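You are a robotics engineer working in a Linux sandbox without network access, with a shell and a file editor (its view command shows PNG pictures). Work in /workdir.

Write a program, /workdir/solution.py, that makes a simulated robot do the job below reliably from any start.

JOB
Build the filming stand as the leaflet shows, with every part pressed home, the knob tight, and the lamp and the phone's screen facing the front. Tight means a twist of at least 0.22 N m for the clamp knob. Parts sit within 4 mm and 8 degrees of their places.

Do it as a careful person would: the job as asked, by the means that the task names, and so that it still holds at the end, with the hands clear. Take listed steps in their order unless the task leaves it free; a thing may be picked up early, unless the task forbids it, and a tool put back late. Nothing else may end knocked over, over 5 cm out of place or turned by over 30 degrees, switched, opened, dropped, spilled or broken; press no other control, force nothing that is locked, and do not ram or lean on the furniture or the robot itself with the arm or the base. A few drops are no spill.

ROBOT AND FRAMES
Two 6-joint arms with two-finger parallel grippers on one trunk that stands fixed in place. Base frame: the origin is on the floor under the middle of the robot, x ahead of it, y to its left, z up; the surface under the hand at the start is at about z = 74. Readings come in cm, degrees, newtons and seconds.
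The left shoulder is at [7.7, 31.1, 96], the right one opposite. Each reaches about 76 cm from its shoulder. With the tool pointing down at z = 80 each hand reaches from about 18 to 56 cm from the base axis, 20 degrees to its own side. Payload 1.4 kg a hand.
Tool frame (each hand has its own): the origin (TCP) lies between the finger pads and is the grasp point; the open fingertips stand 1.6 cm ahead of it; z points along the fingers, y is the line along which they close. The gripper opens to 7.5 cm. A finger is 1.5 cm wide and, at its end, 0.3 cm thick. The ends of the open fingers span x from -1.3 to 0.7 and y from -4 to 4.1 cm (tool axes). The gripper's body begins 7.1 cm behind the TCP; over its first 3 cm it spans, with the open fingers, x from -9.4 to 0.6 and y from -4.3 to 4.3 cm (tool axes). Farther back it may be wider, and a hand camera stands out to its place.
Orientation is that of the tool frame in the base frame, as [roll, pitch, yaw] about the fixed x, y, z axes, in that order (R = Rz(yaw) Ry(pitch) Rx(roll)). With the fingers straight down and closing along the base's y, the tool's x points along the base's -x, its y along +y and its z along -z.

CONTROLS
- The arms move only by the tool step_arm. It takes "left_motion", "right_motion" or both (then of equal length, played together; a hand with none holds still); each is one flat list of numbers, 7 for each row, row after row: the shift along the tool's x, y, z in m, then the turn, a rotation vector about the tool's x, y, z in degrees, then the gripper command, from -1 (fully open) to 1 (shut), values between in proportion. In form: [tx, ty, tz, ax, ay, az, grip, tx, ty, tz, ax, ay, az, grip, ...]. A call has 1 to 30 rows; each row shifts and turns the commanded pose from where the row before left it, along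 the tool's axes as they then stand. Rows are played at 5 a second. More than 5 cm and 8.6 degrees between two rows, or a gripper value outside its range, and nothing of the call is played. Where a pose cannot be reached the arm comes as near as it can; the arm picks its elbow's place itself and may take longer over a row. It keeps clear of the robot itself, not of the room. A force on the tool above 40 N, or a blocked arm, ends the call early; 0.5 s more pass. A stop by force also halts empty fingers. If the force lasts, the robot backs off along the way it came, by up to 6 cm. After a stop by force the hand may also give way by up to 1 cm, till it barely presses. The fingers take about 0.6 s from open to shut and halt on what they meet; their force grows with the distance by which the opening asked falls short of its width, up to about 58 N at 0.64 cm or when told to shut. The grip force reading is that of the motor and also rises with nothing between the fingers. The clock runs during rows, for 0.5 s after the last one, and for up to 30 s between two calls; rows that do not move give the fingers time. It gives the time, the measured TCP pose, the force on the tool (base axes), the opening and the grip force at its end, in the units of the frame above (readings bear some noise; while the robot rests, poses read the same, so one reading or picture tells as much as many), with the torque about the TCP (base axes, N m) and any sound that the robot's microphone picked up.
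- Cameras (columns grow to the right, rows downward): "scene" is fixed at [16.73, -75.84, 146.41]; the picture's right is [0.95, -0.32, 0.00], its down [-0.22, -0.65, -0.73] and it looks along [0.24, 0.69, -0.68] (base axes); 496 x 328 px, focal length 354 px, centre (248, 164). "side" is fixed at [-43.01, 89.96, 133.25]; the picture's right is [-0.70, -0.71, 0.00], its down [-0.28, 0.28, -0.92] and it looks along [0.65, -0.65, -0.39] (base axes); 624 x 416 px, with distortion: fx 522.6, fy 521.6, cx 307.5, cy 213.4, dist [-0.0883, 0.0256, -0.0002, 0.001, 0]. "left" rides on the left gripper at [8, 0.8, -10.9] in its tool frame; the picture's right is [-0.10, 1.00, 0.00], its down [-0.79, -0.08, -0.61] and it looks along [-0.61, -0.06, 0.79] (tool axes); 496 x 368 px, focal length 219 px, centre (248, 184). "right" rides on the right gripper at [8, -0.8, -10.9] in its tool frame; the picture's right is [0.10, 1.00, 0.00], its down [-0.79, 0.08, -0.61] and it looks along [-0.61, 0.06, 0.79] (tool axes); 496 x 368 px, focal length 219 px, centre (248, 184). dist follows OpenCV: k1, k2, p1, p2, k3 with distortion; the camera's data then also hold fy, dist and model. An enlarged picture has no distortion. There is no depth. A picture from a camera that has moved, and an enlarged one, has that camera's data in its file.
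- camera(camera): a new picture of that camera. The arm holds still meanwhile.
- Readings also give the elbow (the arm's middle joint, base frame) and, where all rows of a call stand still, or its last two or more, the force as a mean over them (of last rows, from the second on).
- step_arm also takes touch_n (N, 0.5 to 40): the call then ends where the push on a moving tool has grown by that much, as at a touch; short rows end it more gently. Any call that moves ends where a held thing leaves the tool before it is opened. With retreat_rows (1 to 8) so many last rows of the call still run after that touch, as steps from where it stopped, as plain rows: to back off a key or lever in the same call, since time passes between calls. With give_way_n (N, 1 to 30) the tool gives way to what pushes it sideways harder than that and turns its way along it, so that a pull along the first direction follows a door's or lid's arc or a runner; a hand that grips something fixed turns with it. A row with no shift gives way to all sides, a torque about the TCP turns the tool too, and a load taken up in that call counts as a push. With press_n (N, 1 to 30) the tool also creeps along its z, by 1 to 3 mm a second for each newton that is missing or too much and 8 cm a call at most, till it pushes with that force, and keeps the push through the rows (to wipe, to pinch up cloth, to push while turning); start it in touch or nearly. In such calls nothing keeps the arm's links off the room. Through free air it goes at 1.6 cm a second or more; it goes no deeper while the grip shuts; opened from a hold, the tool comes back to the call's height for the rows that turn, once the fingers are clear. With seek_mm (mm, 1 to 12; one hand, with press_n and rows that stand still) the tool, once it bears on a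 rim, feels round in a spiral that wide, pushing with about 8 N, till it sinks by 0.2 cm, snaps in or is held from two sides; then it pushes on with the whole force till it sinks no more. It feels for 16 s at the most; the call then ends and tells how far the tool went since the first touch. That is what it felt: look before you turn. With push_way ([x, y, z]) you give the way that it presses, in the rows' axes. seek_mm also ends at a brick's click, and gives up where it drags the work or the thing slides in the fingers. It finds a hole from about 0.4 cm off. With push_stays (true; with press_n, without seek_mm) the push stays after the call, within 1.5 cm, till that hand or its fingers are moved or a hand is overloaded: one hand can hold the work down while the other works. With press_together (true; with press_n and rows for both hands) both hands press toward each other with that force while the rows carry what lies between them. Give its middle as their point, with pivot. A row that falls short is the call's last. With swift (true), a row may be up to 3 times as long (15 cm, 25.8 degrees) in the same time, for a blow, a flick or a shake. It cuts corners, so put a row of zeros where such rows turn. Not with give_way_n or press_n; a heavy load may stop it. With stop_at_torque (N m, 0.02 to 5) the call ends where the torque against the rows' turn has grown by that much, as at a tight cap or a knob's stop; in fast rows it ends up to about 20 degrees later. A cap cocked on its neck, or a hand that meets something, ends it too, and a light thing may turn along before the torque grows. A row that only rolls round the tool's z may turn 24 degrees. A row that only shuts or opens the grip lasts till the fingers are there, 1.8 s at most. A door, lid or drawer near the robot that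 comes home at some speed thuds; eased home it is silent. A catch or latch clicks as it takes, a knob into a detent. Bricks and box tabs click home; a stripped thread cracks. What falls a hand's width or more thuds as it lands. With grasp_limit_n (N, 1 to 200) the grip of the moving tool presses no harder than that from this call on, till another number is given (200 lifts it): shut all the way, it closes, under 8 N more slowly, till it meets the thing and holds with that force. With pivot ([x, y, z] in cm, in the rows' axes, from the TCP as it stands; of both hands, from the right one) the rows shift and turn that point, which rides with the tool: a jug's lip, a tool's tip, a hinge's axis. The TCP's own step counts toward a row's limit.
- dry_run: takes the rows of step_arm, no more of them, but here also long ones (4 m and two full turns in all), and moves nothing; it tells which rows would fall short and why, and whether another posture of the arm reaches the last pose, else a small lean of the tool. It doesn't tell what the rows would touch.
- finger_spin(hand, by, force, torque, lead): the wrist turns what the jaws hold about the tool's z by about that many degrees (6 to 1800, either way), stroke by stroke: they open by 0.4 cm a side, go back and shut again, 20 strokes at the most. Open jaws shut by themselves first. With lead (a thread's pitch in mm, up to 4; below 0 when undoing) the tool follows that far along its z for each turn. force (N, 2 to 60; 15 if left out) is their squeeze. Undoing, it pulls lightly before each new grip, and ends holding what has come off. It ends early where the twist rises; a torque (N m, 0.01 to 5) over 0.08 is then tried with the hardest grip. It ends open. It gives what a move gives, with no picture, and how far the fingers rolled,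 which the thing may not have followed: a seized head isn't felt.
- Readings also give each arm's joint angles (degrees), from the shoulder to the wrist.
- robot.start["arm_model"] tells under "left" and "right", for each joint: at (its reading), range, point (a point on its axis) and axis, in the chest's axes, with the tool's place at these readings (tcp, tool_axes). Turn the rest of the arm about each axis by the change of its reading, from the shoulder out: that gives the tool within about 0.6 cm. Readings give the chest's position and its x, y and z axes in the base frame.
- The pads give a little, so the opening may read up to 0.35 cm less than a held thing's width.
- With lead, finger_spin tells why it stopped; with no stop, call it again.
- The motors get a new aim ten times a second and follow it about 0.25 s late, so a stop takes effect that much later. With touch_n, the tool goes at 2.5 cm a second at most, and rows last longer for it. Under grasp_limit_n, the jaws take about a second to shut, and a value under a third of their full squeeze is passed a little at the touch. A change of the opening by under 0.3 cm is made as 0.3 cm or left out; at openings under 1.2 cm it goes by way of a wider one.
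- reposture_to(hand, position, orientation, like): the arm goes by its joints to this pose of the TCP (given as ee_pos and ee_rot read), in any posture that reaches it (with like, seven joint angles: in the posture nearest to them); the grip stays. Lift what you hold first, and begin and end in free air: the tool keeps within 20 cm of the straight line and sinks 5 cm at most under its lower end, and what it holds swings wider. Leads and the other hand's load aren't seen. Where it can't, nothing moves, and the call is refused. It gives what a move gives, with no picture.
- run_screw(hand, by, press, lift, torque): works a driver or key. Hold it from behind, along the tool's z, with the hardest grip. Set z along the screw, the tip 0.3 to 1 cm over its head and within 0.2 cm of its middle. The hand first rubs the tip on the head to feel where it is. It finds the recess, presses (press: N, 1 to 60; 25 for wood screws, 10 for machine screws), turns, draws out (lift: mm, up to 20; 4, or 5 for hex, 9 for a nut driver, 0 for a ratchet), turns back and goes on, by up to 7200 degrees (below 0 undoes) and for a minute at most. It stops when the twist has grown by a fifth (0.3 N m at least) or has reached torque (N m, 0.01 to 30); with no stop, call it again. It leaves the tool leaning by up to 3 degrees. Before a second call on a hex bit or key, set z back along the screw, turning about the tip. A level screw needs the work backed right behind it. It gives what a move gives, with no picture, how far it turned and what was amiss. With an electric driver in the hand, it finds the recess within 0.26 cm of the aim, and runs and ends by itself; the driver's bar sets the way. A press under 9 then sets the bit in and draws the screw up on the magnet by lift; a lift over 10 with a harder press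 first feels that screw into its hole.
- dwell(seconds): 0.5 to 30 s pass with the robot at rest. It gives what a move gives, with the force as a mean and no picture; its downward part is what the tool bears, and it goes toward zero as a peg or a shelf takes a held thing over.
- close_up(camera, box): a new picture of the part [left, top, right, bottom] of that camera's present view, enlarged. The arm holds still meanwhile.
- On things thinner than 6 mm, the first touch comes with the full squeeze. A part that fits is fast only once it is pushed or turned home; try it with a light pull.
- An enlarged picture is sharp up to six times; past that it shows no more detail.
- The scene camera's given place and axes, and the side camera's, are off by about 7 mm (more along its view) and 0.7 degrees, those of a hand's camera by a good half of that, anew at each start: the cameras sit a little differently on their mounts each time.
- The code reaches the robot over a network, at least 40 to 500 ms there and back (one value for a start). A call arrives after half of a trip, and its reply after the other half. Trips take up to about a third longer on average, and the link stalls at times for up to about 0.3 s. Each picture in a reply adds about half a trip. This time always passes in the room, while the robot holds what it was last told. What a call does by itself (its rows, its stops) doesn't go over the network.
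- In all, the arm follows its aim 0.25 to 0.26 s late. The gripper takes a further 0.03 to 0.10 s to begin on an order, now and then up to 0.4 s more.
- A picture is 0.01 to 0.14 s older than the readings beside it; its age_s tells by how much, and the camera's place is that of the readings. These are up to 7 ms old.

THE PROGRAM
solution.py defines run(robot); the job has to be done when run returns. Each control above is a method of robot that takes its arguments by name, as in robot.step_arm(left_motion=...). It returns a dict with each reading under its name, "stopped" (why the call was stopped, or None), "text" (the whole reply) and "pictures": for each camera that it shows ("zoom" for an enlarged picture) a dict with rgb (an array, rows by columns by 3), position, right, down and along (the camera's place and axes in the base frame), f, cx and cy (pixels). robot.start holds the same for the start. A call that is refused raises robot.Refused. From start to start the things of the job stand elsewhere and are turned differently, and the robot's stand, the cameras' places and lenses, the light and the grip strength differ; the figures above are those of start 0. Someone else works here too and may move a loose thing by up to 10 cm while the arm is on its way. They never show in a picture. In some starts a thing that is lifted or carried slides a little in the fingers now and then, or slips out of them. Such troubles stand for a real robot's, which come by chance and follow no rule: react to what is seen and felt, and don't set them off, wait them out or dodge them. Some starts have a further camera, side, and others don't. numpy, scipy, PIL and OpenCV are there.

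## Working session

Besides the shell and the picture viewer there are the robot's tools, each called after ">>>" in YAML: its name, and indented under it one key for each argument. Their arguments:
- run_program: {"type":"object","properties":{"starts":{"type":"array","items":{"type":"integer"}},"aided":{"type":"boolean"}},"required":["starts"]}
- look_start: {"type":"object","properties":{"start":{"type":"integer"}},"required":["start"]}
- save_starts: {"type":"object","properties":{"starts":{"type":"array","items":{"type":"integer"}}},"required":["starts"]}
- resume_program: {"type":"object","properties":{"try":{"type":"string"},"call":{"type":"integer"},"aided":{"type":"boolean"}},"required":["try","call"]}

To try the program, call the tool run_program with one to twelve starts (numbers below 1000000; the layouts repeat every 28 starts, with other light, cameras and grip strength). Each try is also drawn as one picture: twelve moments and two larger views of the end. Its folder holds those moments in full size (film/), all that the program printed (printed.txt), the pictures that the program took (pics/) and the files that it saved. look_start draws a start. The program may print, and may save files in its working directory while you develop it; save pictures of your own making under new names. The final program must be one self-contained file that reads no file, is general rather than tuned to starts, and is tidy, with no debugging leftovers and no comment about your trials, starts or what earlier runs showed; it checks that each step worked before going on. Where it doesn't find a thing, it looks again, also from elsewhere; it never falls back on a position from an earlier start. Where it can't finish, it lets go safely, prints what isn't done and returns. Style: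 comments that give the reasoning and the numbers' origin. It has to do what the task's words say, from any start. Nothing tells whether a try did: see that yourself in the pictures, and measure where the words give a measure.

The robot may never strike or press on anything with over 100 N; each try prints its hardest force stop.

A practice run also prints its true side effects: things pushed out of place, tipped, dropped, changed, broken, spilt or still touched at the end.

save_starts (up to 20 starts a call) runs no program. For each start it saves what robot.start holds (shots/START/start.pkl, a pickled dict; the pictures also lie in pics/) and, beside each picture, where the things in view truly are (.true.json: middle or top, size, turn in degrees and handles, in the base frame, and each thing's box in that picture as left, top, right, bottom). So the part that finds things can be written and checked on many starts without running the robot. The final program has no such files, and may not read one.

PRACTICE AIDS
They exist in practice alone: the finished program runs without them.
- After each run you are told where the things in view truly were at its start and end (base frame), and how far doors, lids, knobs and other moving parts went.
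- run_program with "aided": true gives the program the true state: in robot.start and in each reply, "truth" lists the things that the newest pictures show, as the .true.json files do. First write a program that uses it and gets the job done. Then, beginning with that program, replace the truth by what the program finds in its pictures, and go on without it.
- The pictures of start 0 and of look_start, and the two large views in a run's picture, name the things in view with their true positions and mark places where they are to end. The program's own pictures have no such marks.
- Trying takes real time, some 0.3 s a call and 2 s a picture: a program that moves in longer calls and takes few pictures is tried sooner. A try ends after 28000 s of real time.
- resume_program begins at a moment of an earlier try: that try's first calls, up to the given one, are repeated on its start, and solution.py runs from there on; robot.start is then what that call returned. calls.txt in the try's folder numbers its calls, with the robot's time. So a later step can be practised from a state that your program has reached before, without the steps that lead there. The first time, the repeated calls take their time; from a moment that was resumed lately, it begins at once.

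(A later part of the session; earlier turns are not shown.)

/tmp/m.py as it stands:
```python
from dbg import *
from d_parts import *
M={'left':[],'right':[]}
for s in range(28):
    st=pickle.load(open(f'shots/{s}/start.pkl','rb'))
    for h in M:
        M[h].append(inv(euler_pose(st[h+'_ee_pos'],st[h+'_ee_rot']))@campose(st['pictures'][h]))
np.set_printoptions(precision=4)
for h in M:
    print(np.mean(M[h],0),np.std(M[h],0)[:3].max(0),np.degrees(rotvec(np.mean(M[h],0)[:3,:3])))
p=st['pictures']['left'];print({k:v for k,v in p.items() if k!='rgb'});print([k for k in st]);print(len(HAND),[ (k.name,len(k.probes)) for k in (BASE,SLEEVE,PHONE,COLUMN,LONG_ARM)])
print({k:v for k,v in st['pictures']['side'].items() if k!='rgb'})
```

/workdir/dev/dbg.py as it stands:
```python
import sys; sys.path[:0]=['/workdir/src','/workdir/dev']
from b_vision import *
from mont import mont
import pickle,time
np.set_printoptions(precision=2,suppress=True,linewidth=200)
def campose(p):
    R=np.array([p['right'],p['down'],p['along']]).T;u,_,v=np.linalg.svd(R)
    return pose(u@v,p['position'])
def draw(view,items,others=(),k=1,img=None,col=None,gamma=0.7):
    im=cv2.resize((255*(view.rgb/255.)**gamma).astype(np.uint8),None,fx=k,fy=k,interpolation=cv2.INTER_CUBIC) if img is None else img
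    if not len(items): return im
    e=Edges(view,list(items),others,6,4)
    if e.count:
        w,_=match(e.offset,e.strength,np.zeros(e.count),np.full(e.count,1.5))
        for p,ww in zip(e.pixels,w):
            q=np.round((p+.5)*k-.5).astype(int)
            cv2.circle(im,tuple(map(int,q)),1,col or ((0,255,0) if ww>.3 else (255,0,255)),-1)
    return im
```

```bash
cd /workdir && cat src/j_scout.py && cat dev/aid.py && cat l2 l3
```

```text
from i_search import *

# --------------------------------------------------------------------------------------
# Where to look: over the whole table at first, then closely at each thing before it is taken.
# --------------------------------------------------------------------------------------
LANDMARKS = [PARTS_BLOCK, PHONE_BLOCK, BASE, LONG_ARM, MEDIUM_ARM, SHORT_ARM]
SMALL_PARTS = [PHONE, KNOB, SLEEVE, SLEEVE, SLEEVE, WINDSCREEN, REMOTE, LAMP, CRADLE, COLUMN, MICROPHONE]
FAINT = 0.12  # true fits score 0.2 to 0.6, chance ones seldom over 0.15
# Points in the board's frame at which the hands' cameras are aimed; each sees some 15 cm round its point.
STATIONS = [(-35, 11), (-33, -11), (-11, -11), (-11, 11), (11, 11), (11, -11), (33, -11), (35, 11)]


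def patch_of_table(T, wide, deep):
    return apply(T, [(x * wide / 2, y * deep / 2, z) for x in (-1, 1) for y in (-1, 1) for z in (0, 3)])


class Scout:
    def __init__(self, bench):
        self.bench = bench

    def scene_tiles(self):
        """Enlarged pictures of the board and the table round it, from the fixed camera."""
        return [self.bench.picture("scene", patch_of_table(self.bench.board.T @ shift(x, y), 36, 25))
                for x in (-36, 0, 36) for y in (-11, 14)]

    def hand_views(self, points, avoid=(), margin=16):
        bench, views = self.bench, []
        for point in points:
            try:
                arm = bench.go_look(point, 38, avoid)
                views.append(bench.keep(bench.picture(arm.side, point[None], margin)))
            except Trouble as trouble:
                print(f"Leaving out a view: {trouble}.")
        return views

    def stations(self, further=1.0):
        return apply(self.bench.board.T, [(further * x, further * y, 0) for x, y in STATIONS])

    def locate_board(self):
        bench = self.bench
        for name in sorted(bench.eyes.keys() - SIDES):
            search = Search(bench, [bench.picture(name)])
            share, T = find_board(search.clues[0])
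            if share > 0.3:
                result = fit([search.clues[0].view], [(WORK_BOARD.shape, np.eye(4))], T, spread(0.8, 0.8, 0.2, 0.3, 0.3, 1))
                return search.adopt(WORK_BOARD, result)
        raise Trouble("the work board is not to be seen")

    def survey(self):
        bench = self.bench
        bench.things = []
        # Until the things are known, the arms keep above the tallest, a column standing in its block.
        tallest = BOARD - TABLE + 16.1
        bench.unseen = [(Shape(box(70, 160, 0, tallest, "black"), None), shift(52, 0, TABLE))]
        for arm in bench.arms.values():
            bench.calibrate_eye(arm)
            bench.park(arm)
        board = self.locate_board()
        leaflet_zone = Shape(box(120, 20, 0, 27, "black", (0, 38)), None), board.T
        bench.unseen = [(Shape(box(120, 44, 0, tallest, "black", (0, 8)), None), board.T), leaflet_zone]
        views = self.scene_tiles()
        if bench.picture("scene").unhidden(self.stations(), []).mean() < 0.8:
            # A parked arm is in the camera's way; stretched forward, it hides another part of the board.
            arm = bench.arms["left" if bench.eyes["scene"].T[1, 3] > 0 else "right"]
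            bench.go(arm, shift(*foot(arm.side)) @ shift(24, 0, 4) @ turn(Y, 180))
            views += self.scene_tiles()
        self.clear_up(*self.take_stock(views, self.hand_views(self.stations())))
        bench.unseen = [] if bench.all(LEAFLET) else [leaflet_zone]
        for thing in bench.things:
            if thing is not board:
                bench.lay(thing)

    def calibrate(self, groups):
        """Correct the cameras and the arms' readings by the large things, which all lie flat on the board.

        Each group of views is searched by itself. Sightings that agree are of one thing and tie their
        cameras together; one that agrees with no other, as a wrong one would, stays by itself.
        """
        bench, sightings, marks = self.bench, [], []
        for views in groups:
            search = Search(bench, views, askew=2.5 * (views[0].name in SIDES))
            for kind in LANDMARKS:
                result = search.best(PHONE_IN_BLOCK if kind is PHONE_BLOCK else kind)
                for view in search.showing(kind, result.T)[:1] if result.score > 0.19 else ():
                    sightings.append((result, kind, view, inv(view.camera) @ result.T))
        for result, kind, view, seen in sorted(sightings, key=lambda sighting: -sighting[0].score):
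            T = view.eye.T @ seen
            # From so far, a thing's range and lean are much less sure than its place in the picture.
            floor, sight = spread(0.08, 0.08, 0.08, 1.5, 1.5, 0.6), T[:3, 3] - view.eye.T[:3, 3]
            floor[:3, :3] += (0.015 * norm(sight) / min(norm(sight), 110)) ** 2 * np.outer(sight, sight)
            flat = shift(*T[:2, 3], BOARD) @ turn(Z, heading(T[:, 0]))
            marks.append(Thing(kind, bench.room, flat, spread(5, 5, 0.05, 0.2, 0.2, 10)))
            for mark in marks:
                H, off = mark.jacobian(T[:3, 3]) - view.eye.jacobian(T[:3, 3]), between(mark.T, T)
                if mark.kind is kind and off @ inv(bench.belief.covariance(H) + result.cov + floor) @ off < 22:
                    bench.belief.update(H, inv(result.cov), inv(result.cov) @ off, floor)
                    break

    def take_stock(self, far_views, near_views):
        """Find what these views show. Returns the search and the kinds that are missing."""
        self.calibrate([far_views] + [[view] for view in near_views])
        search = Search(self.bench, far_views + near_views)
        missing = search.collect(LANDMARKS, 0.2)
        for view in near_views:
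            search.check(view)
        return search, search.collect(missing + [LEAFLET] + SMALL_PARTS, FAINT)

    def clear_up(self, search, missing):
        """Take closer views of what is in doubt, and wider ones while something is missing; then seek both anew."""
        bench = self.bench
        for further in (1.3, 0.6, 1.0):
            doubtful = [t for t in bench.things if not t.sure and t.kind not in (WORK_BOARD, LEAFLET)]
            lacking = set(missing) - {LEAFLET}
            if not lacking and (further == 1.0 or not doubtful):
                break
            for point, margin in [(t.middle, t.shape.reach + 5) for t in doubtful] + [(p, 16) for p in self.stations(further) if lacking]:
                eyes = [clue.view.camera[:3, 3] for clue in search.clues if clue.view.holds(clue.view.project(point), 40)]
                search.admit(self.hand_views([point], eyes[-2:], margin))
            bench.things = [t for t in bench.things if t not in doubtful]
            missing = search.collect(missing + [t.kind for t in doubtful], FAINT)

    def look_for(self, thing, views, doubted=()):
        """Seek a thing in some views and believe a fair fit; the doubted things are not taken as known."""
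        bench, known = self.bench, self.bench.things
        bench.things = [t for t in known if t is not thing and t not in doubted and not bench.rides_on(t, thing)]
        try:
            search = Search(bench, views, thing.tumbled)
            result = search.best(thing.kind, thing.T)
            if result.score > FAINT:
                search.adopt(thing.kind, result, thing)
                bench.lay(thing)
        finally:
            bench.things = known
        return result

    def confirm(self, thing):
        """Look at a thing from near, and from further sides while it is not clear how it lies."""
        bench, kind, views = self.bench, thing.kind, []
        while len(views) < 3:
            arm = bench.go_look(thing.middle, 21 + kind.shape.reach / 2, [view.camera[:3, 3] for view in views])
            views.append(bench.keep(bench.picture(arm.side, thing.corners, 4)))
            bench.observe(views[-1], thing, NUDGE if len(views) == 1 else None, least=0.5)
            result = self.look_for(thing, views)
            if result.score > 0.25 and result.clear or result.score < FAINT and len(views) > 1:
                break
        return result.score > FAINT

    def seek(self, thing):
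        """Find a thing that is not where it was thought to be: nearby at first, then anywhere, then from other sides."""
        bench, here, eyes = self.bench, np.r_[thing.middle[:2], BOARD], []
        for points in ([here], self.stations(), self.stations(1.3)):
            views = self.hand_views(points, eyes)
            eyes += [view.camera[:3, 3] for view in views]
            for arm in bench.arms.values():
                bench.park(arm)
            views += self.scene_tiles() if len(points) > 1 else [bench.picture("scene", patch_of_table(shift(*here), 28, 28))]
            # What has only been seen from afar may be this very thing, taken for another.
            doubted = [t for t in bench.things if not (t.checked or t.sure) and t.kind in SMALL_PARTS and t.kind is not thing.kind]
            for others in ([], doubted)[:1 + bool(doubted)]:
                if self.look_for(thing, views, others).score > FAINT and self.confirm(thing):
                    return True
        return False

    def inspect(self, thing):
        """Make sure of where and how a loose thing lies."""
        if not (thing.checked or self.confirm(thing) or self.seek(thing)):
            raise Trouble(f"the {thing.name} is nowhere to be seen")
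        thing.checked, thing.tumbled = True, False

    def missing(self, kind):
        """Seek a thing that has not been seen at all."""
        thing = Thing(kind, self.bench.room, self.bench.board.T @ kind.rests[0], spread(2, 2, 2, 5, 5, 5))
        self.bench.things.append(thing)
        if not self.seek(thing):
            self.bench.things.remove(thing)
            raise Trouble(f"no {kind.name} is to be seen")
        thing.checked = True
        return thing
"""logging hooks"""
from harness import *
import k_job,builtins
from k_job import Job,Scout,wrist_lever
sl=lambda T:round(math.degrees(math.acos(np.clip(-T[2,2],-1,1))))
def wrap(cls,name,before=None,after=None):
    f=getattr(cls,name)
    def g(self,*a,**k):
        if before: before(self,*a,**k)
        r=f(self,*a,**k)
        if after: after(self,r,*a,**k)
        return r
    setattr(cls,name,g)
def hooks(robot):
    now=lambda j=0:f"[{robot.n} t={robot.last['t']:.0f} cpu={time.process_time():.0f}]"
    wrap(Job,'grasp',lambda j,th,p:log(now(j),'GRASP',th.name,p.arm.side,f'cost {p.cost:.1f} slant {sl(th.T@p.grasp)}','skew'*p.skewed,'at',th.middle.round(1),'grip',p.grasp[:3,3]),
         lambda j,r,th,p:log('  width',p.arm.width,'want',p.width,'off',between(th.T@p.grasp,p.arm.T)*DEG))
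    wrap(Job,'take',None,lambda j,r,th,p:log('  in hand',between(inv(p.grasp),th.local)*DEG))
    st=lambda tag:(lambda j,r,p:log(' ',now(j),tag,'off',between(p.T,p.arm.load.T)*DEG,'h %.2f'%p.offset[2]))
    wrap(k_job.Planner,'direct',None,lambda p,r,arm,g:log('  direct %.1f'%r.cost))
    wrap(Job,'sink',None,st('sink'))
    def hov(j,r,p,*a,**k): j._h=p.offset
    wrap(Job,'hover',None,hov)
    def tapped(j,r,p,aside,*a):
        d=between(p.T,p.arm.load.T)*DEG;log(f'  tap[{j.robot.n}] aim',np.array(aside),'hover',j._h[:2],'land',p.offset[:2],'h %.2f'%(p.offset[2]-p.goal.depth),'rot',d[3:].round(1))
    wrap(Job,'tap',None,tapped)
    wrap(Job,'enter',lambda j,p:log(now(j),'FIT',p.arm.side,f'cost {p.cost:.1f} slant {sl(p.tool_at(0))} short {p.short:.1f}'))
    wrap(Job,'look_at_seat',None,lambda j,r,arm,th,g:log(' ',now(j),'left high %.2f'%r,truth_of(j.robot,th) or ''))
    wrap(Job,'drag',None,lambda j,r,base,p,path:log(' ',now(j),'dragged off',between(path[-1],base.T)*DEG))
    wrap(Job,'set_down',lambda j,p:log(now(j),'PUT',p.T[:3,3]))
    wrap(Job,'push',None,lambda j,r,arm,**k:log(' ',now(j),'push snap',j.robot.open_catches<=0,'lever %.1f'%wrist_lever(arm.T)))
    wrap(Job,'fit_part',lambda j,k,g,a:(save(j,j.robot,k.name),log(now(j),'STEP',k.name,'afresh'*a)),None)
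    wrap(Job,'move_base',lambda j:(save(j,j.robot,'base'),log(now(j),'STEP base')),None)
    wrap(Job,'look_over',lambda j:(save(j,j.robot,'over'),log(now(j),'STEP over')),lambda j,r:log(now(j),'WRONG',r,{t.name[:5]:round(t.local[2,3]-g.local[2,3],2) for t,g in j.done.values()}))
    wrap(Search,'adopt',None,lambda s,r,k,res,*a:log('  adopt',k.name,f'{res.score:.2f}','clear'*int(res.clear),r.middle.round(1),'tilt %d'%sl(r.T@turn(X,180)),len(s.clues),'views'))
    wrap(Search,'collect',None,lambda s,r,*a:log(' ',now(),'collected; missing',[k.name for k in r]))
    wrap(Scout,'look_for',None,lambda s,r,th,*a:r.score>.12 or log('  notfound',th.name,f'{r.score:.2f}'))
    wrap(Scout,'take_stock',lambda s,a,b:save((s,a,b),robot,'stock'))
    wrap(Scout,'seek',lambda s,th:log(now(),'SEEK',th.name))
    def pr(*a):
        builtins.print(*a);log(now(),'SAYS',*a)
        if sys.exc_info()[0] and sys.exc_info()[0] is not Trouble: log(traceback.format_exc())
    k_job.print=sys.modules['j_scout'].print=pr
def stop(*a): raise SystemExit
def main(robot,survey_only=False):
    try:
        r=resumed(robot)
        if r:
            hooks(r[0]);j=r[1];k_job.Job=lambda robot:(setattr(k_job,'Job',Job),j)[1]
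            j.scout.survey=lambda:None
            if j.built: j.move_base=lambda:None
            k_job.run(r[0])
        else:
            robot=Proxy(robot)
            if survey_only: Scout.take_stock=stop
            hooks(robot);patch();k_job.run(robot)
    except SystemExit: pass
    except Exception: log(traceback.format_exc())
#!/bin/bash
# l2 start [from-pattern] : condensed log
cd /workdir; d=$(ls -d runs/* | grep "start$1\$" | tail -1); echo $d; awk "/${2:-.}/{f=1} f" $d/log.txt | grep -v "${3:-^  o[0-9]\|settle\|cands\|CHECK\|^    \|aid.py}" | sed 's/  */ /g; s/\[ /[/g; s/ \]/]/g; s/\([[ -]\)0\./\1./g' | cut -c1-${4:-200}
#!/usr/bin/env python3
# l3 run-prefix|start : one line per step
import sys,glob,re
def folders(a):
    g=sorted(glob.glob(f'/workdir/runs/*_start{a}'))
    return g[-1:] if g and not a.startswith('0') and not a.endswith('_') else sorted(glob.glob(f'/workdir/runs/{a}*'))
for a in sys.argv[1:]:
  for d in folders(a):
    out=[d.split('/')[-1]+':']
    taps=0
    for l in open(d+'/log.txt'):
        m=re.match(r'\s*\[(\d+) t=(\d+) cpu=(\d+)\] (STEP|SAYS|SEEK|WRONG|PUT|GRASP|left high|push snap) ?(.*)',l)
        if 'tap[' in l: taps+=1;continue
        if 'Traceback' in l: out.append('TRACEBACK')
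        if not m: continue
        if taps: out.append(f't{taps}');taps=0
        n,t,c,k,r=m.groups()
        if k=='STEP': out.append(f'|{r.strip().split()[-1][:6] if "arm" not in r else r[:4]}@{n}')
        elif k=='SAYS': out.append(f'<<{n} {r.replace("Trying again: ","")}>>')
        elif k=='WRONG': out.append('WRONG '+r.split("{")[0])
        elif k=='GRASP': out.append('L' if ' left ' in r else 'R')
        elif k=='left high': out.append('h'+r.split()[0]) if abs(float(r.split()[0]))>.2 else 0
        elif k=='push snap': out.append('nosnap') if 'False' in r else 0
        else: out.append(k)
    print(' '.join(out),f't={t}')
```

```bash
cd /workdir && ./l3 055_ | cut -c1-1200; ./l2 139 "STEP base" | head -90
```

```text
055_start116: |base@64 L PUT L PUT L L L |remote@149 R t1 |column@185 R t5 L |sleeve@284 L t2 |shor@322 L t1 |sleeve@356 L t1 |long@398 L t1 |sleeve@462 L t1 |medi@489 L t1 |knob@519 L t3 |cradle@696 R t1 nosnap L |lamp@771 R PUT R L t1 h0.36 |microp@846 R PUT R L t1 |phone@922 R t1 |windsc@977 R L t2 |over@1045 WRONG []  <<1060 The stand is built and checked.>> t=1986
055_start121: |base@84 L PUT L L L L L |remote@180 R t1 |column@221 R L t3 |sleeve@298 L t1 |shor@335 L PUT L t1 |sleeve@401 L t1 |long@437 L t1 |sleeve@473 L t1 |medi@505 L t1 |knob@544 L t2 h0.21 |cradle@705 <<709 no way to take the cradle.>> |cradle@710 <<714 no way to take the cradle.>> |afresh@715 <<717 no way to take the cradle.>> |cradle@718 R <<737 the fingers did not close on the cradle as planned.>> |afresh@740 R <<758 the fingers did not close on the cradle as planned.>> |cradle@761 <<763 no way to take the cradle.>> <<763 Giving up: six tries have failed. Not done: cradle, lamp, microphone, phone, windscreen>> t=1774
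055_start122: |base@73 L PUT L |remote@115 R t1 |column@143 R PUT R L t2 |sleeve@225 L t1 |shor@261 L t1 |sleeve@319 L t1 |long@358 L t1 |sleeve@392 L t8 |medi@479 L t1 |knob@517 L t1 h0.83 |cradle@697 R L t1 |lamp@758 R t1 |microp@806 L <<809 no free way for the left arm.>> |microp@810 L <<810 no free way for the left arm.>> |afresh@811 L <<811 no free way for the left arm.>> |microp@812 L <<812 no free way for the left arm.>> |afresh@813 L <<813 no free way for the left arm.>> |microp@814 L <<814 no free way for the left arm.>> <<814 Giving up: six tries have failed. Not done: microphone, phone, windscreen>> t=1544
055_start123: |base@67 L <<76 the long arm is not where it was.>> |base@79 L <<87 the long arm is not where it was.>> |base@90 L <<98 the long arm is not where it was.>> |base@101 L <<109 the long arm is not where it was.>> |base@112 L <<120 the long arm is not where it was.>> |base@123 R <<133 the long arm is not where it was.>> <<133 Giving up: six tries have failed. Not done: shutter remote, column, sleeve, short arm, sleeve, long arm, sleeve, medium arm, clamp knob, cradle, lamp, microphone, phone, windscreen>> t=376
055_start129: |base@81 L PUT L L L L L |remote@194 L t2 |column@244 R L t1 |sleeve@307 L t1 |shor@344 L t1 |sleeve@392 L t1 |long@426 L PUT L t1 |sleeve@481 L t1 |medi@521 L t1 |knob@557 L t2 h0.88 |cradle@724 R t6 |lamp@802 R <<808 the lamp is not where it was.>> |lamp@811 R <<823 the fingers did not close on the lamp as planned.>> |afresh@826 R L t2 h0.43 L |microp@899 R PUT R L t1 |phone@984 R t1 |windsc@1032 R <<1053 the fingers did not close on the windscreen as planned.>> |windsc@1056 R <<1070 the fingers did not close on the windscreen as planned.>> |afresh@1074 R <<1092 the fingers did not close on the windscreen as planned.>> |windsc@1095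 R <<1113 the fingers did not close on the windscreen as planned.>> |afresh@1116 R <<1132 the fingers did not close on the windscreen as planned.>> |windsc@1135 <<1143 no way to take the windscreen.>> <<1143 Giving up: six tries have failed. Not done: windscreen>> t=1995
055_start134: |base@59 L PUT L PUT R L |remote@135 R t1 |column@175 R L t2 |sleeve@247 L t1 |shor@283 L PUT L t1 |sleeve@346 L t7 |long@433 L t3 |sleeve@501 L t3 |medi@560 L PUT L t1 |knob@615 R t1 h0.77 |cradle@788 R t1 |lamp@834 R PUT R L t3 |microp@929 R PUT R L t1 |phone@1006 R t1 |windsc@1055 R L t3 |over@1134 WRONG []  <<1147 The stand is built and checked.>> t=1901
055_start135: |base@169 L PUT L PUT L L |remote@251 SEEK <<312 no shutter remote is to be seen.>> |remote@313 SEEK R t1 |column@375 L R <<398 the column is not where it was.>> |column@401 R <<406 the column is not where it was.>> |afresh@409 PUT R L t1 |sleeve@491 L t1 |shor@530 L t1 |sleeve@571 L t1 |long@605 L PUT L t1 |sleeve@669 L t2 |medi@703 L PUT L t1 |knob@761 L t1 h0.87 |cradle@921 R t1 h0.28 |lamp@966 SEEK R <<1021 the fingers did not close on the lamp as planned.>> |lamp@1024 SEEK <<1099 the lamp is nowhere to be seen.>> |afresh@1100 SEEK R <<1134 the fingers did not close on the lamp as planned.>> |lamp@1137 SEEK <<1199 the lamp is nowhere to be seen.>> |afresh@1200 SEEK L <<1250 the fingers did not close on the lamp as planned.>> |lamp@1253 SEEK <<1320 the lamp is nowhere to be seen.>> <<1320 Giving up: six tries have failed. Not done: lamp, microphone, phone, windscreen>> t=2776
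055_start139: |base@82 L PUT L PUT R L L |remote@173 R t1 |column@205 R <<225 the column does not sit in the hand as it should.>> |column@226 <<226 no way to carry the column.>> |afresh@227 <<227 no way to carry the column.>> |column@228 <<228 no way to carry the column.>> |afresh@229 <<229 no way to carry the column.>> |column@230 <<230 no way to carry the column.>> <<230 Giving up: six tries have failed. Not done: column, sleeve, short arm, sleeve, long arm, sleeve, medium arm, clamp knob, cradle, lamp, microphone, phone, windscreen>> PUT t=709
runs/055_start139
[82 t=279 cpu=85] STEP base
 adopt base .38 clear [45.5 -5.5 76.4] tilt 0 1 views
 adopt medium arm .35 clear [41.9 17.5 75.7] tilt 1 1 views
[86 t=310 cpu=87] GRASP medium arm left cost .9 slant 1 at [41.9 17.5 75.7] grip [-. . 1.95]
 width 3.35 want 3.4 off [.09 -.04 .02 -.03 -.13 -.01]
 in hand [.05 .01 -.04 .46 -.18 .16]
[98 t=340 cpu=88] PUT [35.89 34.63 74.08]
 adopt sleeve .32 clear [30.4 20.9 75.7] tilt 2 1 views
[107 t=359 cpu=89] GRASP sleeve left cost .8 slant 2 at [30.4 20.9 75.7] grip [-. . 1.9]
 width 3.11 want 3.2 off [-.11 .04 .01 .15 .13 .01]
 in hand [-.13 . .03 -.06 -1.07 .34]
[114 t=370 cpu=91] PUT [31.76 41.54 74.08]
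[121 t=387 cpu=92] GRASP base right cost 1.1 slant 15 at [45.5 -5.6 76.4] grip [.18 2.5 3.08]
 width 3.8 want 3.8 off [.04 .11 .06 .07 -.18 -.13]
 [135 t=427.0] step_arm {} stopped: stopped in row 30 (right hand): the arm was blocked; the commanded pose is now the measured one {'stopped in row 30 (right hand)': 'the arm was blocked; the command
 [139 t=433 cpu=92] dragged off [.46 .93 . . -. -3.32]
 adopt base .37 clear [42.4 11.1 76.4] tilt 0 1 views
[141 t=438 cpu=94] GRASP base left cost .8 slant 5 at [42.4 11.1 76.4] grip [-. 2.44 3.1]
 width 3.79 want 3.8 off [-.05 .06 -.1 -.04 .3 .32]
 [159 t=494 cpu=94] dragged off [-3.67 1.11 . . . .76]
 adopt base .27 clear [31.6 15.1 76.4] tilt 0 1 views
[161 t=498 cpu=95] GRASP base left cost .7 slant 0 at [31.6 15.1 76.4] grip [-. 2.5 3.1]
 width 3.8 want 3.8 off [-.04 .02 -.01 -.3 .48 .01]
 [171 t=523 cpu=96] dragged off [.87 1.12 . . -. -2.06]
 adopt base .26 clear [35.6 14.6 76.4] tilt 0 1 views
[173 t=526 cpu=97] STEP shutter remote 
 adopt shutter remote .36 clear [46.2 -35.9 75.5] tilt 0 1 views
[177 t=543 cpu=98] GRASP shutter remote right cost 2.5 slant 10 at [46.2 -35.9 75.5] grip [-.12 . 2.24]
 width 4.7 want 4.8 off [-.02 .04 .01 -.11 .09 .12]
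 in hand [.02 .02 -.05 .33 .47 .1]
 direct 1.2
[188 t=566 cpu=98] FIT right cost 1.2 slant 10 short .5
 tap[201] aim [. -.02] hover [.04 .02] land [-.16 -.05] h -.52 rot [-.1 .2 .2]
 [201 t=582 cpu=99] sink off [-.16 -.05 .08 -.06 .15 .19] h .08
 [205 t=585 cpu=99] left high .05 true [31.7, 8.1, 76.5] yaw 87.0 tilt 1 est-true [.2 -.2 .17]
[205 t=585 cpu=99] STEP column 
 adopt column .27 clear [63.5 -19.3 75.8] tilt 90 1 views
[207 t=591 cpu=100] GRASP column right cost 10.1 slant 41 at [63.5 -19.3 75.8] grip [-.54 -. 10.45]
 width 1.94 want 2.0 off [.42 -.13 .15 .56 -1.5 .38]
[225 t=618 cpu=101] SAYS Trying again: the column does not sit in the hand as it should.
[226 t=622 cpu=101] STEP column 
 direct inf
 direct inf
 direct inf
 direct inf
 direct inf
 direct inf
 direct inf
 direct inf
[226 t=622 cpu=115] SAYS Trying again: no way to carry the column.
[227 t=637 cpu=115] STEP column afresh
 direct inf
 direct inf
 direct inf
 direct inf
 direct inf
 direct inf
 direct inf
 direct inf
[227 t=637 cpu=131] SAYS Trying again: no way to carry the column.
[228 t=654 cpu=131] STEP column 
 direct inf
 direct inf
 direct inf
 direct inf
 direct inf
 direct inf
 direct inf
 direct inf
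[228 t=654 cpu=147] SAYS Trying again: no way to carry the column.
[229 t=672 cpu=147] STEP column afresh
 direct inf
 direct inf
 direct inf
 direct inf
 direct inf
 direct inf
 direct inf
 direct inf
[229 t=672 cpu=164] SAYS Trying again: no way to carry the column.
[230 t=690 cpu=164] STEP column 
 direct inf
 direct inf
 direct inf
 direct inf
 direct inf
 direct inf
 direct inf
 direct inf
```

```bash
cd /workdir && cat src/f_arm.py
```

```text
from e_belief import *

# --------------------------------------------------------------------------------------
# One arm. Its joints are springs with dry friction, so it is commanded joint by joint: a
# moving joint is led by its friction, and a force is asked for as a stretch of the springs.
# The figures are per joint, measured by moving the arm to and fro and pressing on the table.
# --------------------------------------------------------------------------------------
FRICTION = np.array([0.38, 0.38, 0.38, 0.6, 0.62, 0.6])  # degrees of stretch at which an unloaded joint slips
STIFFNESS = np.radians([80, 80, 80, 10, 10, 10])         # N m for each degree of stretch
FLEX = np.array([0, 0.05, 0.02, 0.5, 0.7, 0.45])         # unread degrees for each N m of load
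BACKLASH = np.array([0.16, 0.06, 0.02, 0.045, 0.05, 0.04])
WOBBLE = np.eye(6) * 0.1 ** 2                            # what these leave unexplained
WIDEST, FULL_GRIP = 7.5, 200                             # the widest opening; the limit that lifts all limits


class Trouble(Exception):
    """A step did not go as planned."""


def camera_pose(picture):
    u, _, v = np.linalg.svd(np.array([picture["right"], picture["down"], picture["along"]]).T)
    return pose(u @ v, picture["position"])


class Link:
    """The robot, with an ear for catches: they snap as they take, and pop as they let go."""

    def __init__(self, robot):
        self.robot, self.start, self.Refused, self.open_catches = robot, robot.start, robot.Refused, 0

    def call(self, control, **arguments):
        reply = getattr(self.robot, control)(**arguments)
        heard = str(reply.get("heard"))
        self.open_catches += heard.count("pop") - heard.count("snap")
        return reply


class Arm:
    """Also the frame of its tool. Joint angles are always those that the motors read."""

    def __init__(self, robot, side, room):
        self.robot, self.side, self.belief = robot, side, room.belief
        self.offsets = self.belief.add(np.diag([0.4, 0.5, 0.5, 2.5, 1.0, 1.8]) ** 2)
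        self.flex = self.belief.add(np.diag(0.3 * FLEX + 0.01) ** 2)
        self.wobble = self.belief.add(WOBBLE)
        self.root = Frame(room, shift(*foot(side)), spread(1.0, 0.3, 0.4, 0.4, 0.7, 0.1))
        self.load, self.opening, self.slack = None, WIDEST, np.zeros(6)
        self.q = inverse(self._read_pose(robot.start), side)
        self.take(robot.start)
        self.mount = inv(self._read_pose(robot.start)) @ camera_pose(robot.start["pictures"][side])
        self.eye = Frame(self, self.mount, spread(0.4, 0.3, 0.45, 0.3, 0.3, 0.3))
        self.aim = None  # the commanded joint angles, while they are known
        self.twin = None  # the other arm

    # ---- where the arm truly is

    def _weight(self, q):
        return gravity_torques(chain(q, self.side), self.load.kind.mass if self.load else 0.0)

    def _error(self, q):
        x = self.belief.x
        return x[self.offsets] + x[self.wobble] + (FLEX + x[self.flex]) * self._weight(q) - self.slack

    def frames(self, q):
        return self.root.T @ shift(*-foot(self.side)) @ chain(q + self._error(q), self.side)

    def joints(self, T, rough=False):
        """The readings at which the tool truly has this pose (or each of many)."""
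        q = inverse(shift(*foot(self.side)) @ inv(self.root.T) @ T, self.side)
        return q - (self.belief.x[self.offsets] if rough else self._error(q))

    @property
    def T(self):
        key = self.q.tobytes(), self.slack.tobytes(), self.belief.x[:self.root.slot.stop].tobytes(), self.load
        if getattr(self, "_key", None) != key:
            self._key, self._frames = key, self.frames(self.q)
        return self._frames[6]

    def jacobian(self, point):
        H, J = self.root.jacobian(point), joint_twists(self.frames(self.q), point)
        H[:, self.offsets], H[:, self.wobble], H[:, self.flex] = J, J, J * self._weight(self.q)
        return H

    # ---- readings

    def _read_pose(self, reply):
        return euler_pose(reply[self.side + "_ee_pos"], reply[self.side + "_ee_rot"])

    def take(self, reply, way=()):
        self.reply, self.width = reply, reply[self.side + "_width"]
        self.moved_to(self._read_pose(reply), way)

    def moved_to(self, read_pose, way=()):
        """Note new readings; the way there tells on which side of its backlash each joint lies."""
        q = inverse(read_pose, self.side)
        self.slack = np.clip(self.slack + q - self.q, -BACKLASH, BACKLASH)
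        for passed in way:
            self.slack = np.where(np.abs(q - passed) > 0.8, BACKLASH * np.sign(q - passed), self.slack)
        self.belief.fade(self.wobble, math.exp(-norm(q - self.q) / 40), WOBBLE)
        self.q = q

    # ---- commands

    def resync(self):
        """Make the command known again, and free of any push, by commanding the pose that is read."""
        T = forward(self.rest(self.q), self.side)
        try:
            self.take(self.robot.call("reposture_to", hand=self.side, position=T[:3, 3].tolist(), orientation=euler_angles(T).tolist()))
            self.aim = inverse(T, self.side)
        except self.robot.Refused:
            self.aim = self.rest(self.q)

    def rest(self, q, force=(0, 0, 0)):
        """The command under which the arm stays at q, bears its load and exerts a force at the TCP."""
        frames = chain(q, self.side)
        weight = 9.81 * self.load.kind.mass if self.load else 0.0
        return q + torques(frames, frames[..., 6, :3, 3], np.asarray(force) + weight * Z) / STIFFNESS

    def friction(self, q):
        """The stretch that keeps each joint sliding; it grows by an eighth of the joint's load."""
        return FRICTION + np.abs(self._weight(q)) / 8 / STIFFNESS

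    def play(self, aims, **options):
        """Command these joint angles, one row each. False if the robot stopped short."""
        if self.aim is None:
            self.resync()
        poses = forward(np.vstack([self.aim, aims]), self.side)
        steps = []
        for A, B in zip(poses, poses[1:]):
            far, angle = apart(A, B)
            between_rows = slide(A, B, max(1, math.ceil(max(far / 4.8, angle / 8.3))))
            steps += list(inv(between_rows[:-1]) @ between_rows[1:])
        grip = 1 - 2 * self.opening / WIDEST
        rows = [[*D[:3, 3] / 100, *np.degrees(rotvec(D[:3, :3])), grip] for D in steps]
        way = [self.q] + list(aims[:-3])
        for first in range(0, len(rows), 30):
            reply = self.robot.call("step_arm", **{self.side + "_motion": np.ravel(rows[first:first + 30]).tolist()}, **options)
            self.take(reply, way if first + 30 >= len(rows) else ())
            short = reply["stopped"] or any("out of reach" in key for key in reply)
            self.aim = None if short else np.array(aims[-1])
            if reply["stopped"]:
                # A stop resets the commands of both arms.
                self.twin.aim = None
            if self.load and self.width < 0.4:
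                self.aim = None
                raise Trouble(f"the {self.load.name} slipped out of the hand")
            if short:
                return False
        return True

    def follow(self, way, speed=1.0, force=(0, 0, 0), **options):
        """Go through joint waypoints, easing in and out; at speed 1 a row is 3.5 cm or 6 degrees."""
        way = np.vstack([self.q, way])
        poses = forward(way, self.side)
        lengths = [max(far / 3.5, angle / 6, np.abs(b - a).max() / 6) + 1e-6
                   for a, b, A, B in zip(way, way[1:], poses, poses[1:]) for far, angle in [apart(A, B)]]
        marks, stops = np.r_[0, np.cumsum(lengths)], [0.0]
        while stops[-1] < marks[-1]:
            done = stops[-1]
            stops.append(done + min(speed, 0.25 + 0.6 * done, 0.08 + 0.4 * (marks[-1] - done)))
        Q = np.array([np.interp(stops, marks, joint) for joint in way.T]).T
        # A joint is led only while it has further to go than its shortest slip.
        pace = np.diff(Q, axis=0)
        lead = self.friction(Q[1:]) * np.sign(pace) * (np.abs(pace) > 0.01) * (np.ptp(Q, axis=0) > 0.25)
        return self.play(self.rest(Q[1:], force) + lead, **options)

    def line(self, T, speed=0.4, **options):
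        """Take the tool to a pose on a straight line."""
        return self.follow(self.joints(slide(self.T, T, 1 + int(apart(self.T, T)[0]))[1:]), speed, **options)

    def settle(self, T, point, allowed, tries=6):
        """Bring the tool to a pose. allowed: the covariance of a harmless error about the point.

        A joint slips by no less than 0.3 degrees and stops some 0.12 degrees from its aim, so
        each try moves only those few joints that promise the smallest error.
        """
        weights = inv(np.linalg.cholesky(allowed))
        boost = np.zeros(6)
        for _ in range(tries + 1):
            error = weights @ lever(point - self.T[:3, 3]) @ between(self.T, T)
            if norm(error) < 1 or _ == tries:
                break
            J = weights @ joint_twists(self.frames(self.q), point)
            best = norm(error) ** 2, np.zeros(6)
            for chosen in map(np.array, itertools.product((0, 1), repeat=6)):
                step = np.linalg.solve((J * chosen).T @ (J * chosen) + 0.01 * np.eye(6), (J * chosen).T @ error)
                step = np.sign(step) * np.maximum(np.abs(step), 0.3) * chosen
                left = norm(J @ step - error) ** 2 + ((0.12 * J * chosen) ** 2).sum()
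                best = min(best, (left, step), key=lambda option: option[0])
            step, before = best[1], self.q
            if not step.any():
                break
            self.play([self.rest(self.q + step) + np.sign(step) * (self.friction(self.q) + boost)] * 2)
            boost = np.where((step != 0) & (np.abs(self.q - before) < 0.1), boost + 0.22, 0)
        if norm(error) > 4:
            # So large a miss tells that the command is not what it is thought to be.
            self.aim = None
        return norm(error)

    def grip(self, opening, limit=FULL_GRIP):
        """Work the fingers, and wait until they are there or bear on something, with a force up to the limit."""
        self.opening, before = float(np.clip(opening, 0, WIDEST)), np.inf
        for _ in range(6):
            self.play([self.rest(self.q)], grasp_limit_n=limit)
            force = self.reply[self.side + "_gripper_force"]
            bearing = self.width > self.opening and (force > 20 or force > limit / 2 and self.width > before - 0.1)
            if bearing or abs(self.width - self.opening) < 0.3:
                break
            before = self.width
```

```bash
cd /workdir && sed -n '/STEP column/,/226 t=622/p' runs/055_start139/log.txt | cut -c1-220 | head -30; ls runs/055_start139/ runs/055_start139/pics | tr '\n' ' ' | cut -c1-1500; cat dev/m.py; ./l2 129 "STEP lamp" | grep -v direct | cut -c1-170 | sed -n '1,14p;48,90p'
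```

```text
[205 t=585 cpu=99] STEP column 
  o63 [207] column sup 0.55 n 321 d [ 1.88 -1.26 -0.16 -0.21 -0.22 -3.87] true [63.5, -18.9, 75.8] yaw -30.0 tilt 91 est-true [-0.06 -0.45  0.07]
  adopt column 0.27 clear [ 63.5 -19.3  75.8] tilt 90 1 views
[207 t=591 cpu=100] GRASP column right cost 10.1 slant 41  at [ 63.5 -19.3  75.8] grip [-0.54 -0.   10.45]
  o64 [209] column sup 0.56 n 129 d [0.18 0.1  0.27 1.25 0.16 0.51] true [63.5, -18.9, 75.8] yaw -30.0 tilt 91 est-true [ 0.12 -0.41  0.04]
  settle 4 calls: [ 0.34  0.5   0.38  0.38 -1.23  0.44] -> [ 0.13 -0.06  0.04  0.34 -0.52 -0.06]
  settle 6 calls: [-0.35 -0.05  0.28 -0.25  0.87 -0.08] -> [-0.28 -0.05  0.29 -0.7   0.83 -0.13]
  width 1.94 want 2.0 off [ 0.42 -0.13  0.15  0.56 -1.5   0.38]
  o65 [224] column sup 0.32 n 123 d [ 0.   -0.03  0.3  -1.29  1.66  0.77] true [62.3, -19.3, 78.7] yaw -19.0 tilt 89 est-true [ 1.72 -0.27  0.7 ]
  o66 [225] column sup 0.32 n 98 d [-0.01  0.07 -0.02  0.06  0.65 -0.21] true [62.7, -19.3, 79.4] yaw -22.0 tilt 89 est-true [ 1.54 -0.07 -0.65]
[225 t=618 cpu=101] SAYS Trying again: the column does not sit in the hand as it should.
CHECKPOINT 226 column
[226 t=622 cpu=101] STEP column 
[227 t=637 cpu=115] STEP column afresh
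  direct inf
  direct inf
  direct inf
  direct inf
  direct inf
  direct inf
  direct inf
  direct inf
[227 t=637 cpu=131] SAYS Trying again: no way to carry the column.
CHECKPOINT 228 column
[228 t=654 cpu=131] STEP column 
  direct inf
  direct inf
  direct inf
  direct inf
  direct inf
runs/055_start139/: calls.txt cp173.pkl cp205.pkl cp226.pkl cp227.pkl cp228.pkl cp229.pkl cp230.pkl cp31.pkl cp82.pkl film film.png log.txt o035.jpg o036.jpg o037.jpg o038.jpg o039.jpg o040.jpg o041.jpg o042.jpg o043.jpg o044.jpg o045.jpg o046.jpg o047.jpg o048.jpg o049.jpg o050.jpg o051.jpg o052.jpg o053.jpg o054.jpg o055.jpg o056.jpg o057.jpg o058.jpg o059.jpg o060.jpg o061.jpg o062.jpg o063.jpg o064.jpg o065.jpg o066.jpg o067.jpg pics printed.txt solution.py  runs/055_start139/pics: 000_left.json 000_left.png 000_right.json 000_right.png 000_scene.json 000_scene.png 000_side.json 000_side.png 001_zoom.json 001_zoom.png 005_zoom.json 005_zoom.png 009_zoom.json 009_zoom.png 010_zoom.json 010_zoom.png 011_zoom.json 011_zoom.png 012_zoom.json 012_zoom.png 013_zoom.json 013_zoom.png 014_zoom.json 014_zoom.png 015_zoom.json 015_zoom.png 016_zoom.json 016_zoom.png 020_zoom.json 020_zoom.png 022_zoom.json 022_zoom.png 025_zoom.json 025_zoom.png 027_zoom.json 027_zoom.png 032_zoom.json 032_zoom.png 034_zoom.json 034_zoom.png 037_zoom.json 037_zoom.png 039_zoom.json 039_zoom.png 042_zoom.json 042_zoom.png 044_zoom.json 044_zoom.png 048_zoom.json 048_zoom.png 051_zoom.json 051_zoom.png 054_zoom.json 054_zoom.png 058_zoom.json 058_zoom.png 061_zoom.json 061_zoom.png 068_zoom.json 068_zoom.png 070_zoom.json 070_zoom.png 074_zoom.json 074_zoom.png 080_zoom.json 080_zoom.png 083_zoom.json 083_zoom.png 085_zoom.json 085_zoom.png 090_zoom.json 090_zoom.png 093_zoom.json 093_zoom.png 095_zo
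# m.py run-folder out cols size files...
import sys,glob
from dbg import *
d=sorted(glob.glob('/workdir/runs/*'+sys.argv[1]))[-1]
ims=[]
for f in sys.argv[4:]:
    p=glob.glob(f'{d}/{f}*.jpg')+glob.glob(f'{d}/pics/{f}*.png')+glob.glob(f'{d}/film/{f}*.png')
    ims.append(cv2.imread(sorted(p)[0])[...,::-1].copy())
w=int(sys.argv[3]);mont(ims,'v/a.png',int(sys.argv[2]),size=(w,w*3//4))
runs/055_start129
[802 t=1417 cpu=156] STEP lamp 
 adopt lamp .37 clear [54.3 -37.3 75.4] tilt 84 1 views
[805 t=1428 cpu=157] GRASP lamp right cost 6.0 slant 2 at [54.3 -37.3 75.4] grip [. .7 4.36]
[808 t=1438 cpu=157] SAYS Trying again: the lamp is not where it was.
[811 t=1441 cpu=157] STEP lamp 
 adopt lamp .33 clear [58.8 -46.4 75.1] tilt 91 1 views
[813 t=1444 cpu=158] GRASP lamp right cost 17.5 slant 40 at [58.8 -46.4 75.1] grip [2.65 .54 4.3]
[823 t=1459 cpu=158] SAYS Trying again: the fingers did not close on the lamp as planned.
[826 t=1463 cpu=158] STEP lamp afresh
 adopt lamp .40 clear [58.7 -46.3 75.1] tilt 91 1 views
[828 t=1468 cpu=161] GRASP lamp right cost 15.1 slant 27 skew at [58.7 -46.3 75.1] grip [-1.46 1.43 4.01]
 width 5.11 want 5.300301917319312 off [-.12 .01 -.02 .11 .45 -.06]
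 in hand [-.02 -.02 -.1 .64 -.02 .04]
 adopt phone .13 [55.4 -7.9 79.] tilt 1 2 views
 adopt phone .15 [55.4 -7.8 78.9] tilt 0 3 views
[993 t=1734 cpu=185] GRASP phone right cost 2.7 slant 30 at [55.4 -7.8 78.9] grip [.35 . 6.01]
 width .83 want .9 off [.04 .03 -.02 -.62 -.16 .1]
 in hand [.03 . -.06 -.38 -.16 .17]
[1004 t=1750 cpu=185] FIT right cost .0 slant 37 short .0
 tap[1020] aim [-. .] hover [.05 .] land [-.01 -.39] h -1.17 rot [-.8 .2 -.2]
 [1026 t=1781 cpu=189] sink off [.13 -.03 .31 .36 -.24 -.03] h .31
 [1032 t=1787 cpu=190] left high .04 true [32.4, 10.9, 93.8] yaw -91.0 tilt 0 est-true [-.11 .38 .07]
[1032 t=1787 cpu=190] STEP windscreen 
 adopt windscreen .30 clear [71.4 -6.4 75.6] tilt 89 1 views
[1035 t=1798 cpu=197] GRASP windscreen right cost 12.9 slant 43 skew at [71.4 -6.4 75.6] grip [-1.28 -1.25 1.82]
[1053 t=1825 cpu=197] SAYS Trying again: the fingers did not close on the windscreen as planned.
[1056 t=1830 cpu=197] STEP windscreen 
 adopt windscreen .30 clear [72.2 -5.1 75.6] tilt 89 1 views
[1058 t=1832 cpu=203] GRASP windscreen right cost 21.3 slant 55 skew at [72.2 -5.1 75.6] grip [-1.29 -1.21 2.53]
 [1070 t=1858.1] step_arm {'grasp_limit_n': 8} stopped: stopped in row 1 (right hand): the held thing left the tool; the commanded pose is now the measured one {'stopped 
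[1070 t=1858 cpu=203] SAYS Trying again: the fingers did not close on the windscreen as planned.
[1074 t=1864 cpu=203] STEP windscreen afresh
 adopt windscreen .27 clear [73.4 -3.7 75.6] tilt 90 1 views
[1076 t=1868 cpu=209] GRASP windscreen right cost 22.3 slant 51 skew at [73.4 -3.7 75.6] grip [-.63 -1.64 1.32]
[1092 t=1898 cpu=209] SAYS Trying again: the fingers did not close on the windscreen as planned.
[1095 t=1903 cpu=209] STEP windscreen 
 adopt windscreen .30 clear [73.9 -2.3 75.7] tilt 90 1 views
[1097 t=1906 cpu=214] GRASP windscreen right cost 15.0 slant 55 skew at [73.9 -2.3 75.7] grip [-.48 -1.77 1.57]
[1113 t=1930 cpu=215] SAYS Trying again: the fingers did not close on the windscreen as planned.
[1116 t=1935 cpu=215] STEP windscreen afresh
 adopt windscreen .25 clear [74.6 -1.4 75.6] tilt 89 1 views
[1118 t=1938 cpu=220] GRASP windscreen right cost 17.2 slant 62 skew at [74.6 -1.4 75.6] grip [-1.13 -1.34 .77]
[1132 t=1967 cpu=220] SAYS Trying again: the fingers did not close on the windscreen as planned.
[1135 t=1972 cpu=220] STEP windscreen 
 adopt windscreen .22 clear [75.3 -.5 75.6] tilt 90 1 views
 adopt windscreen .40 clear [75.3 -.5 75.6] tilt 90 2 views
[1143 t=1995 cpu=233] SAYS Trying again: no way to take the windscreen.
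[1143 t=1995 cpu=233] SAYS Giving up: six tries have failed. Not done: windscreen
```

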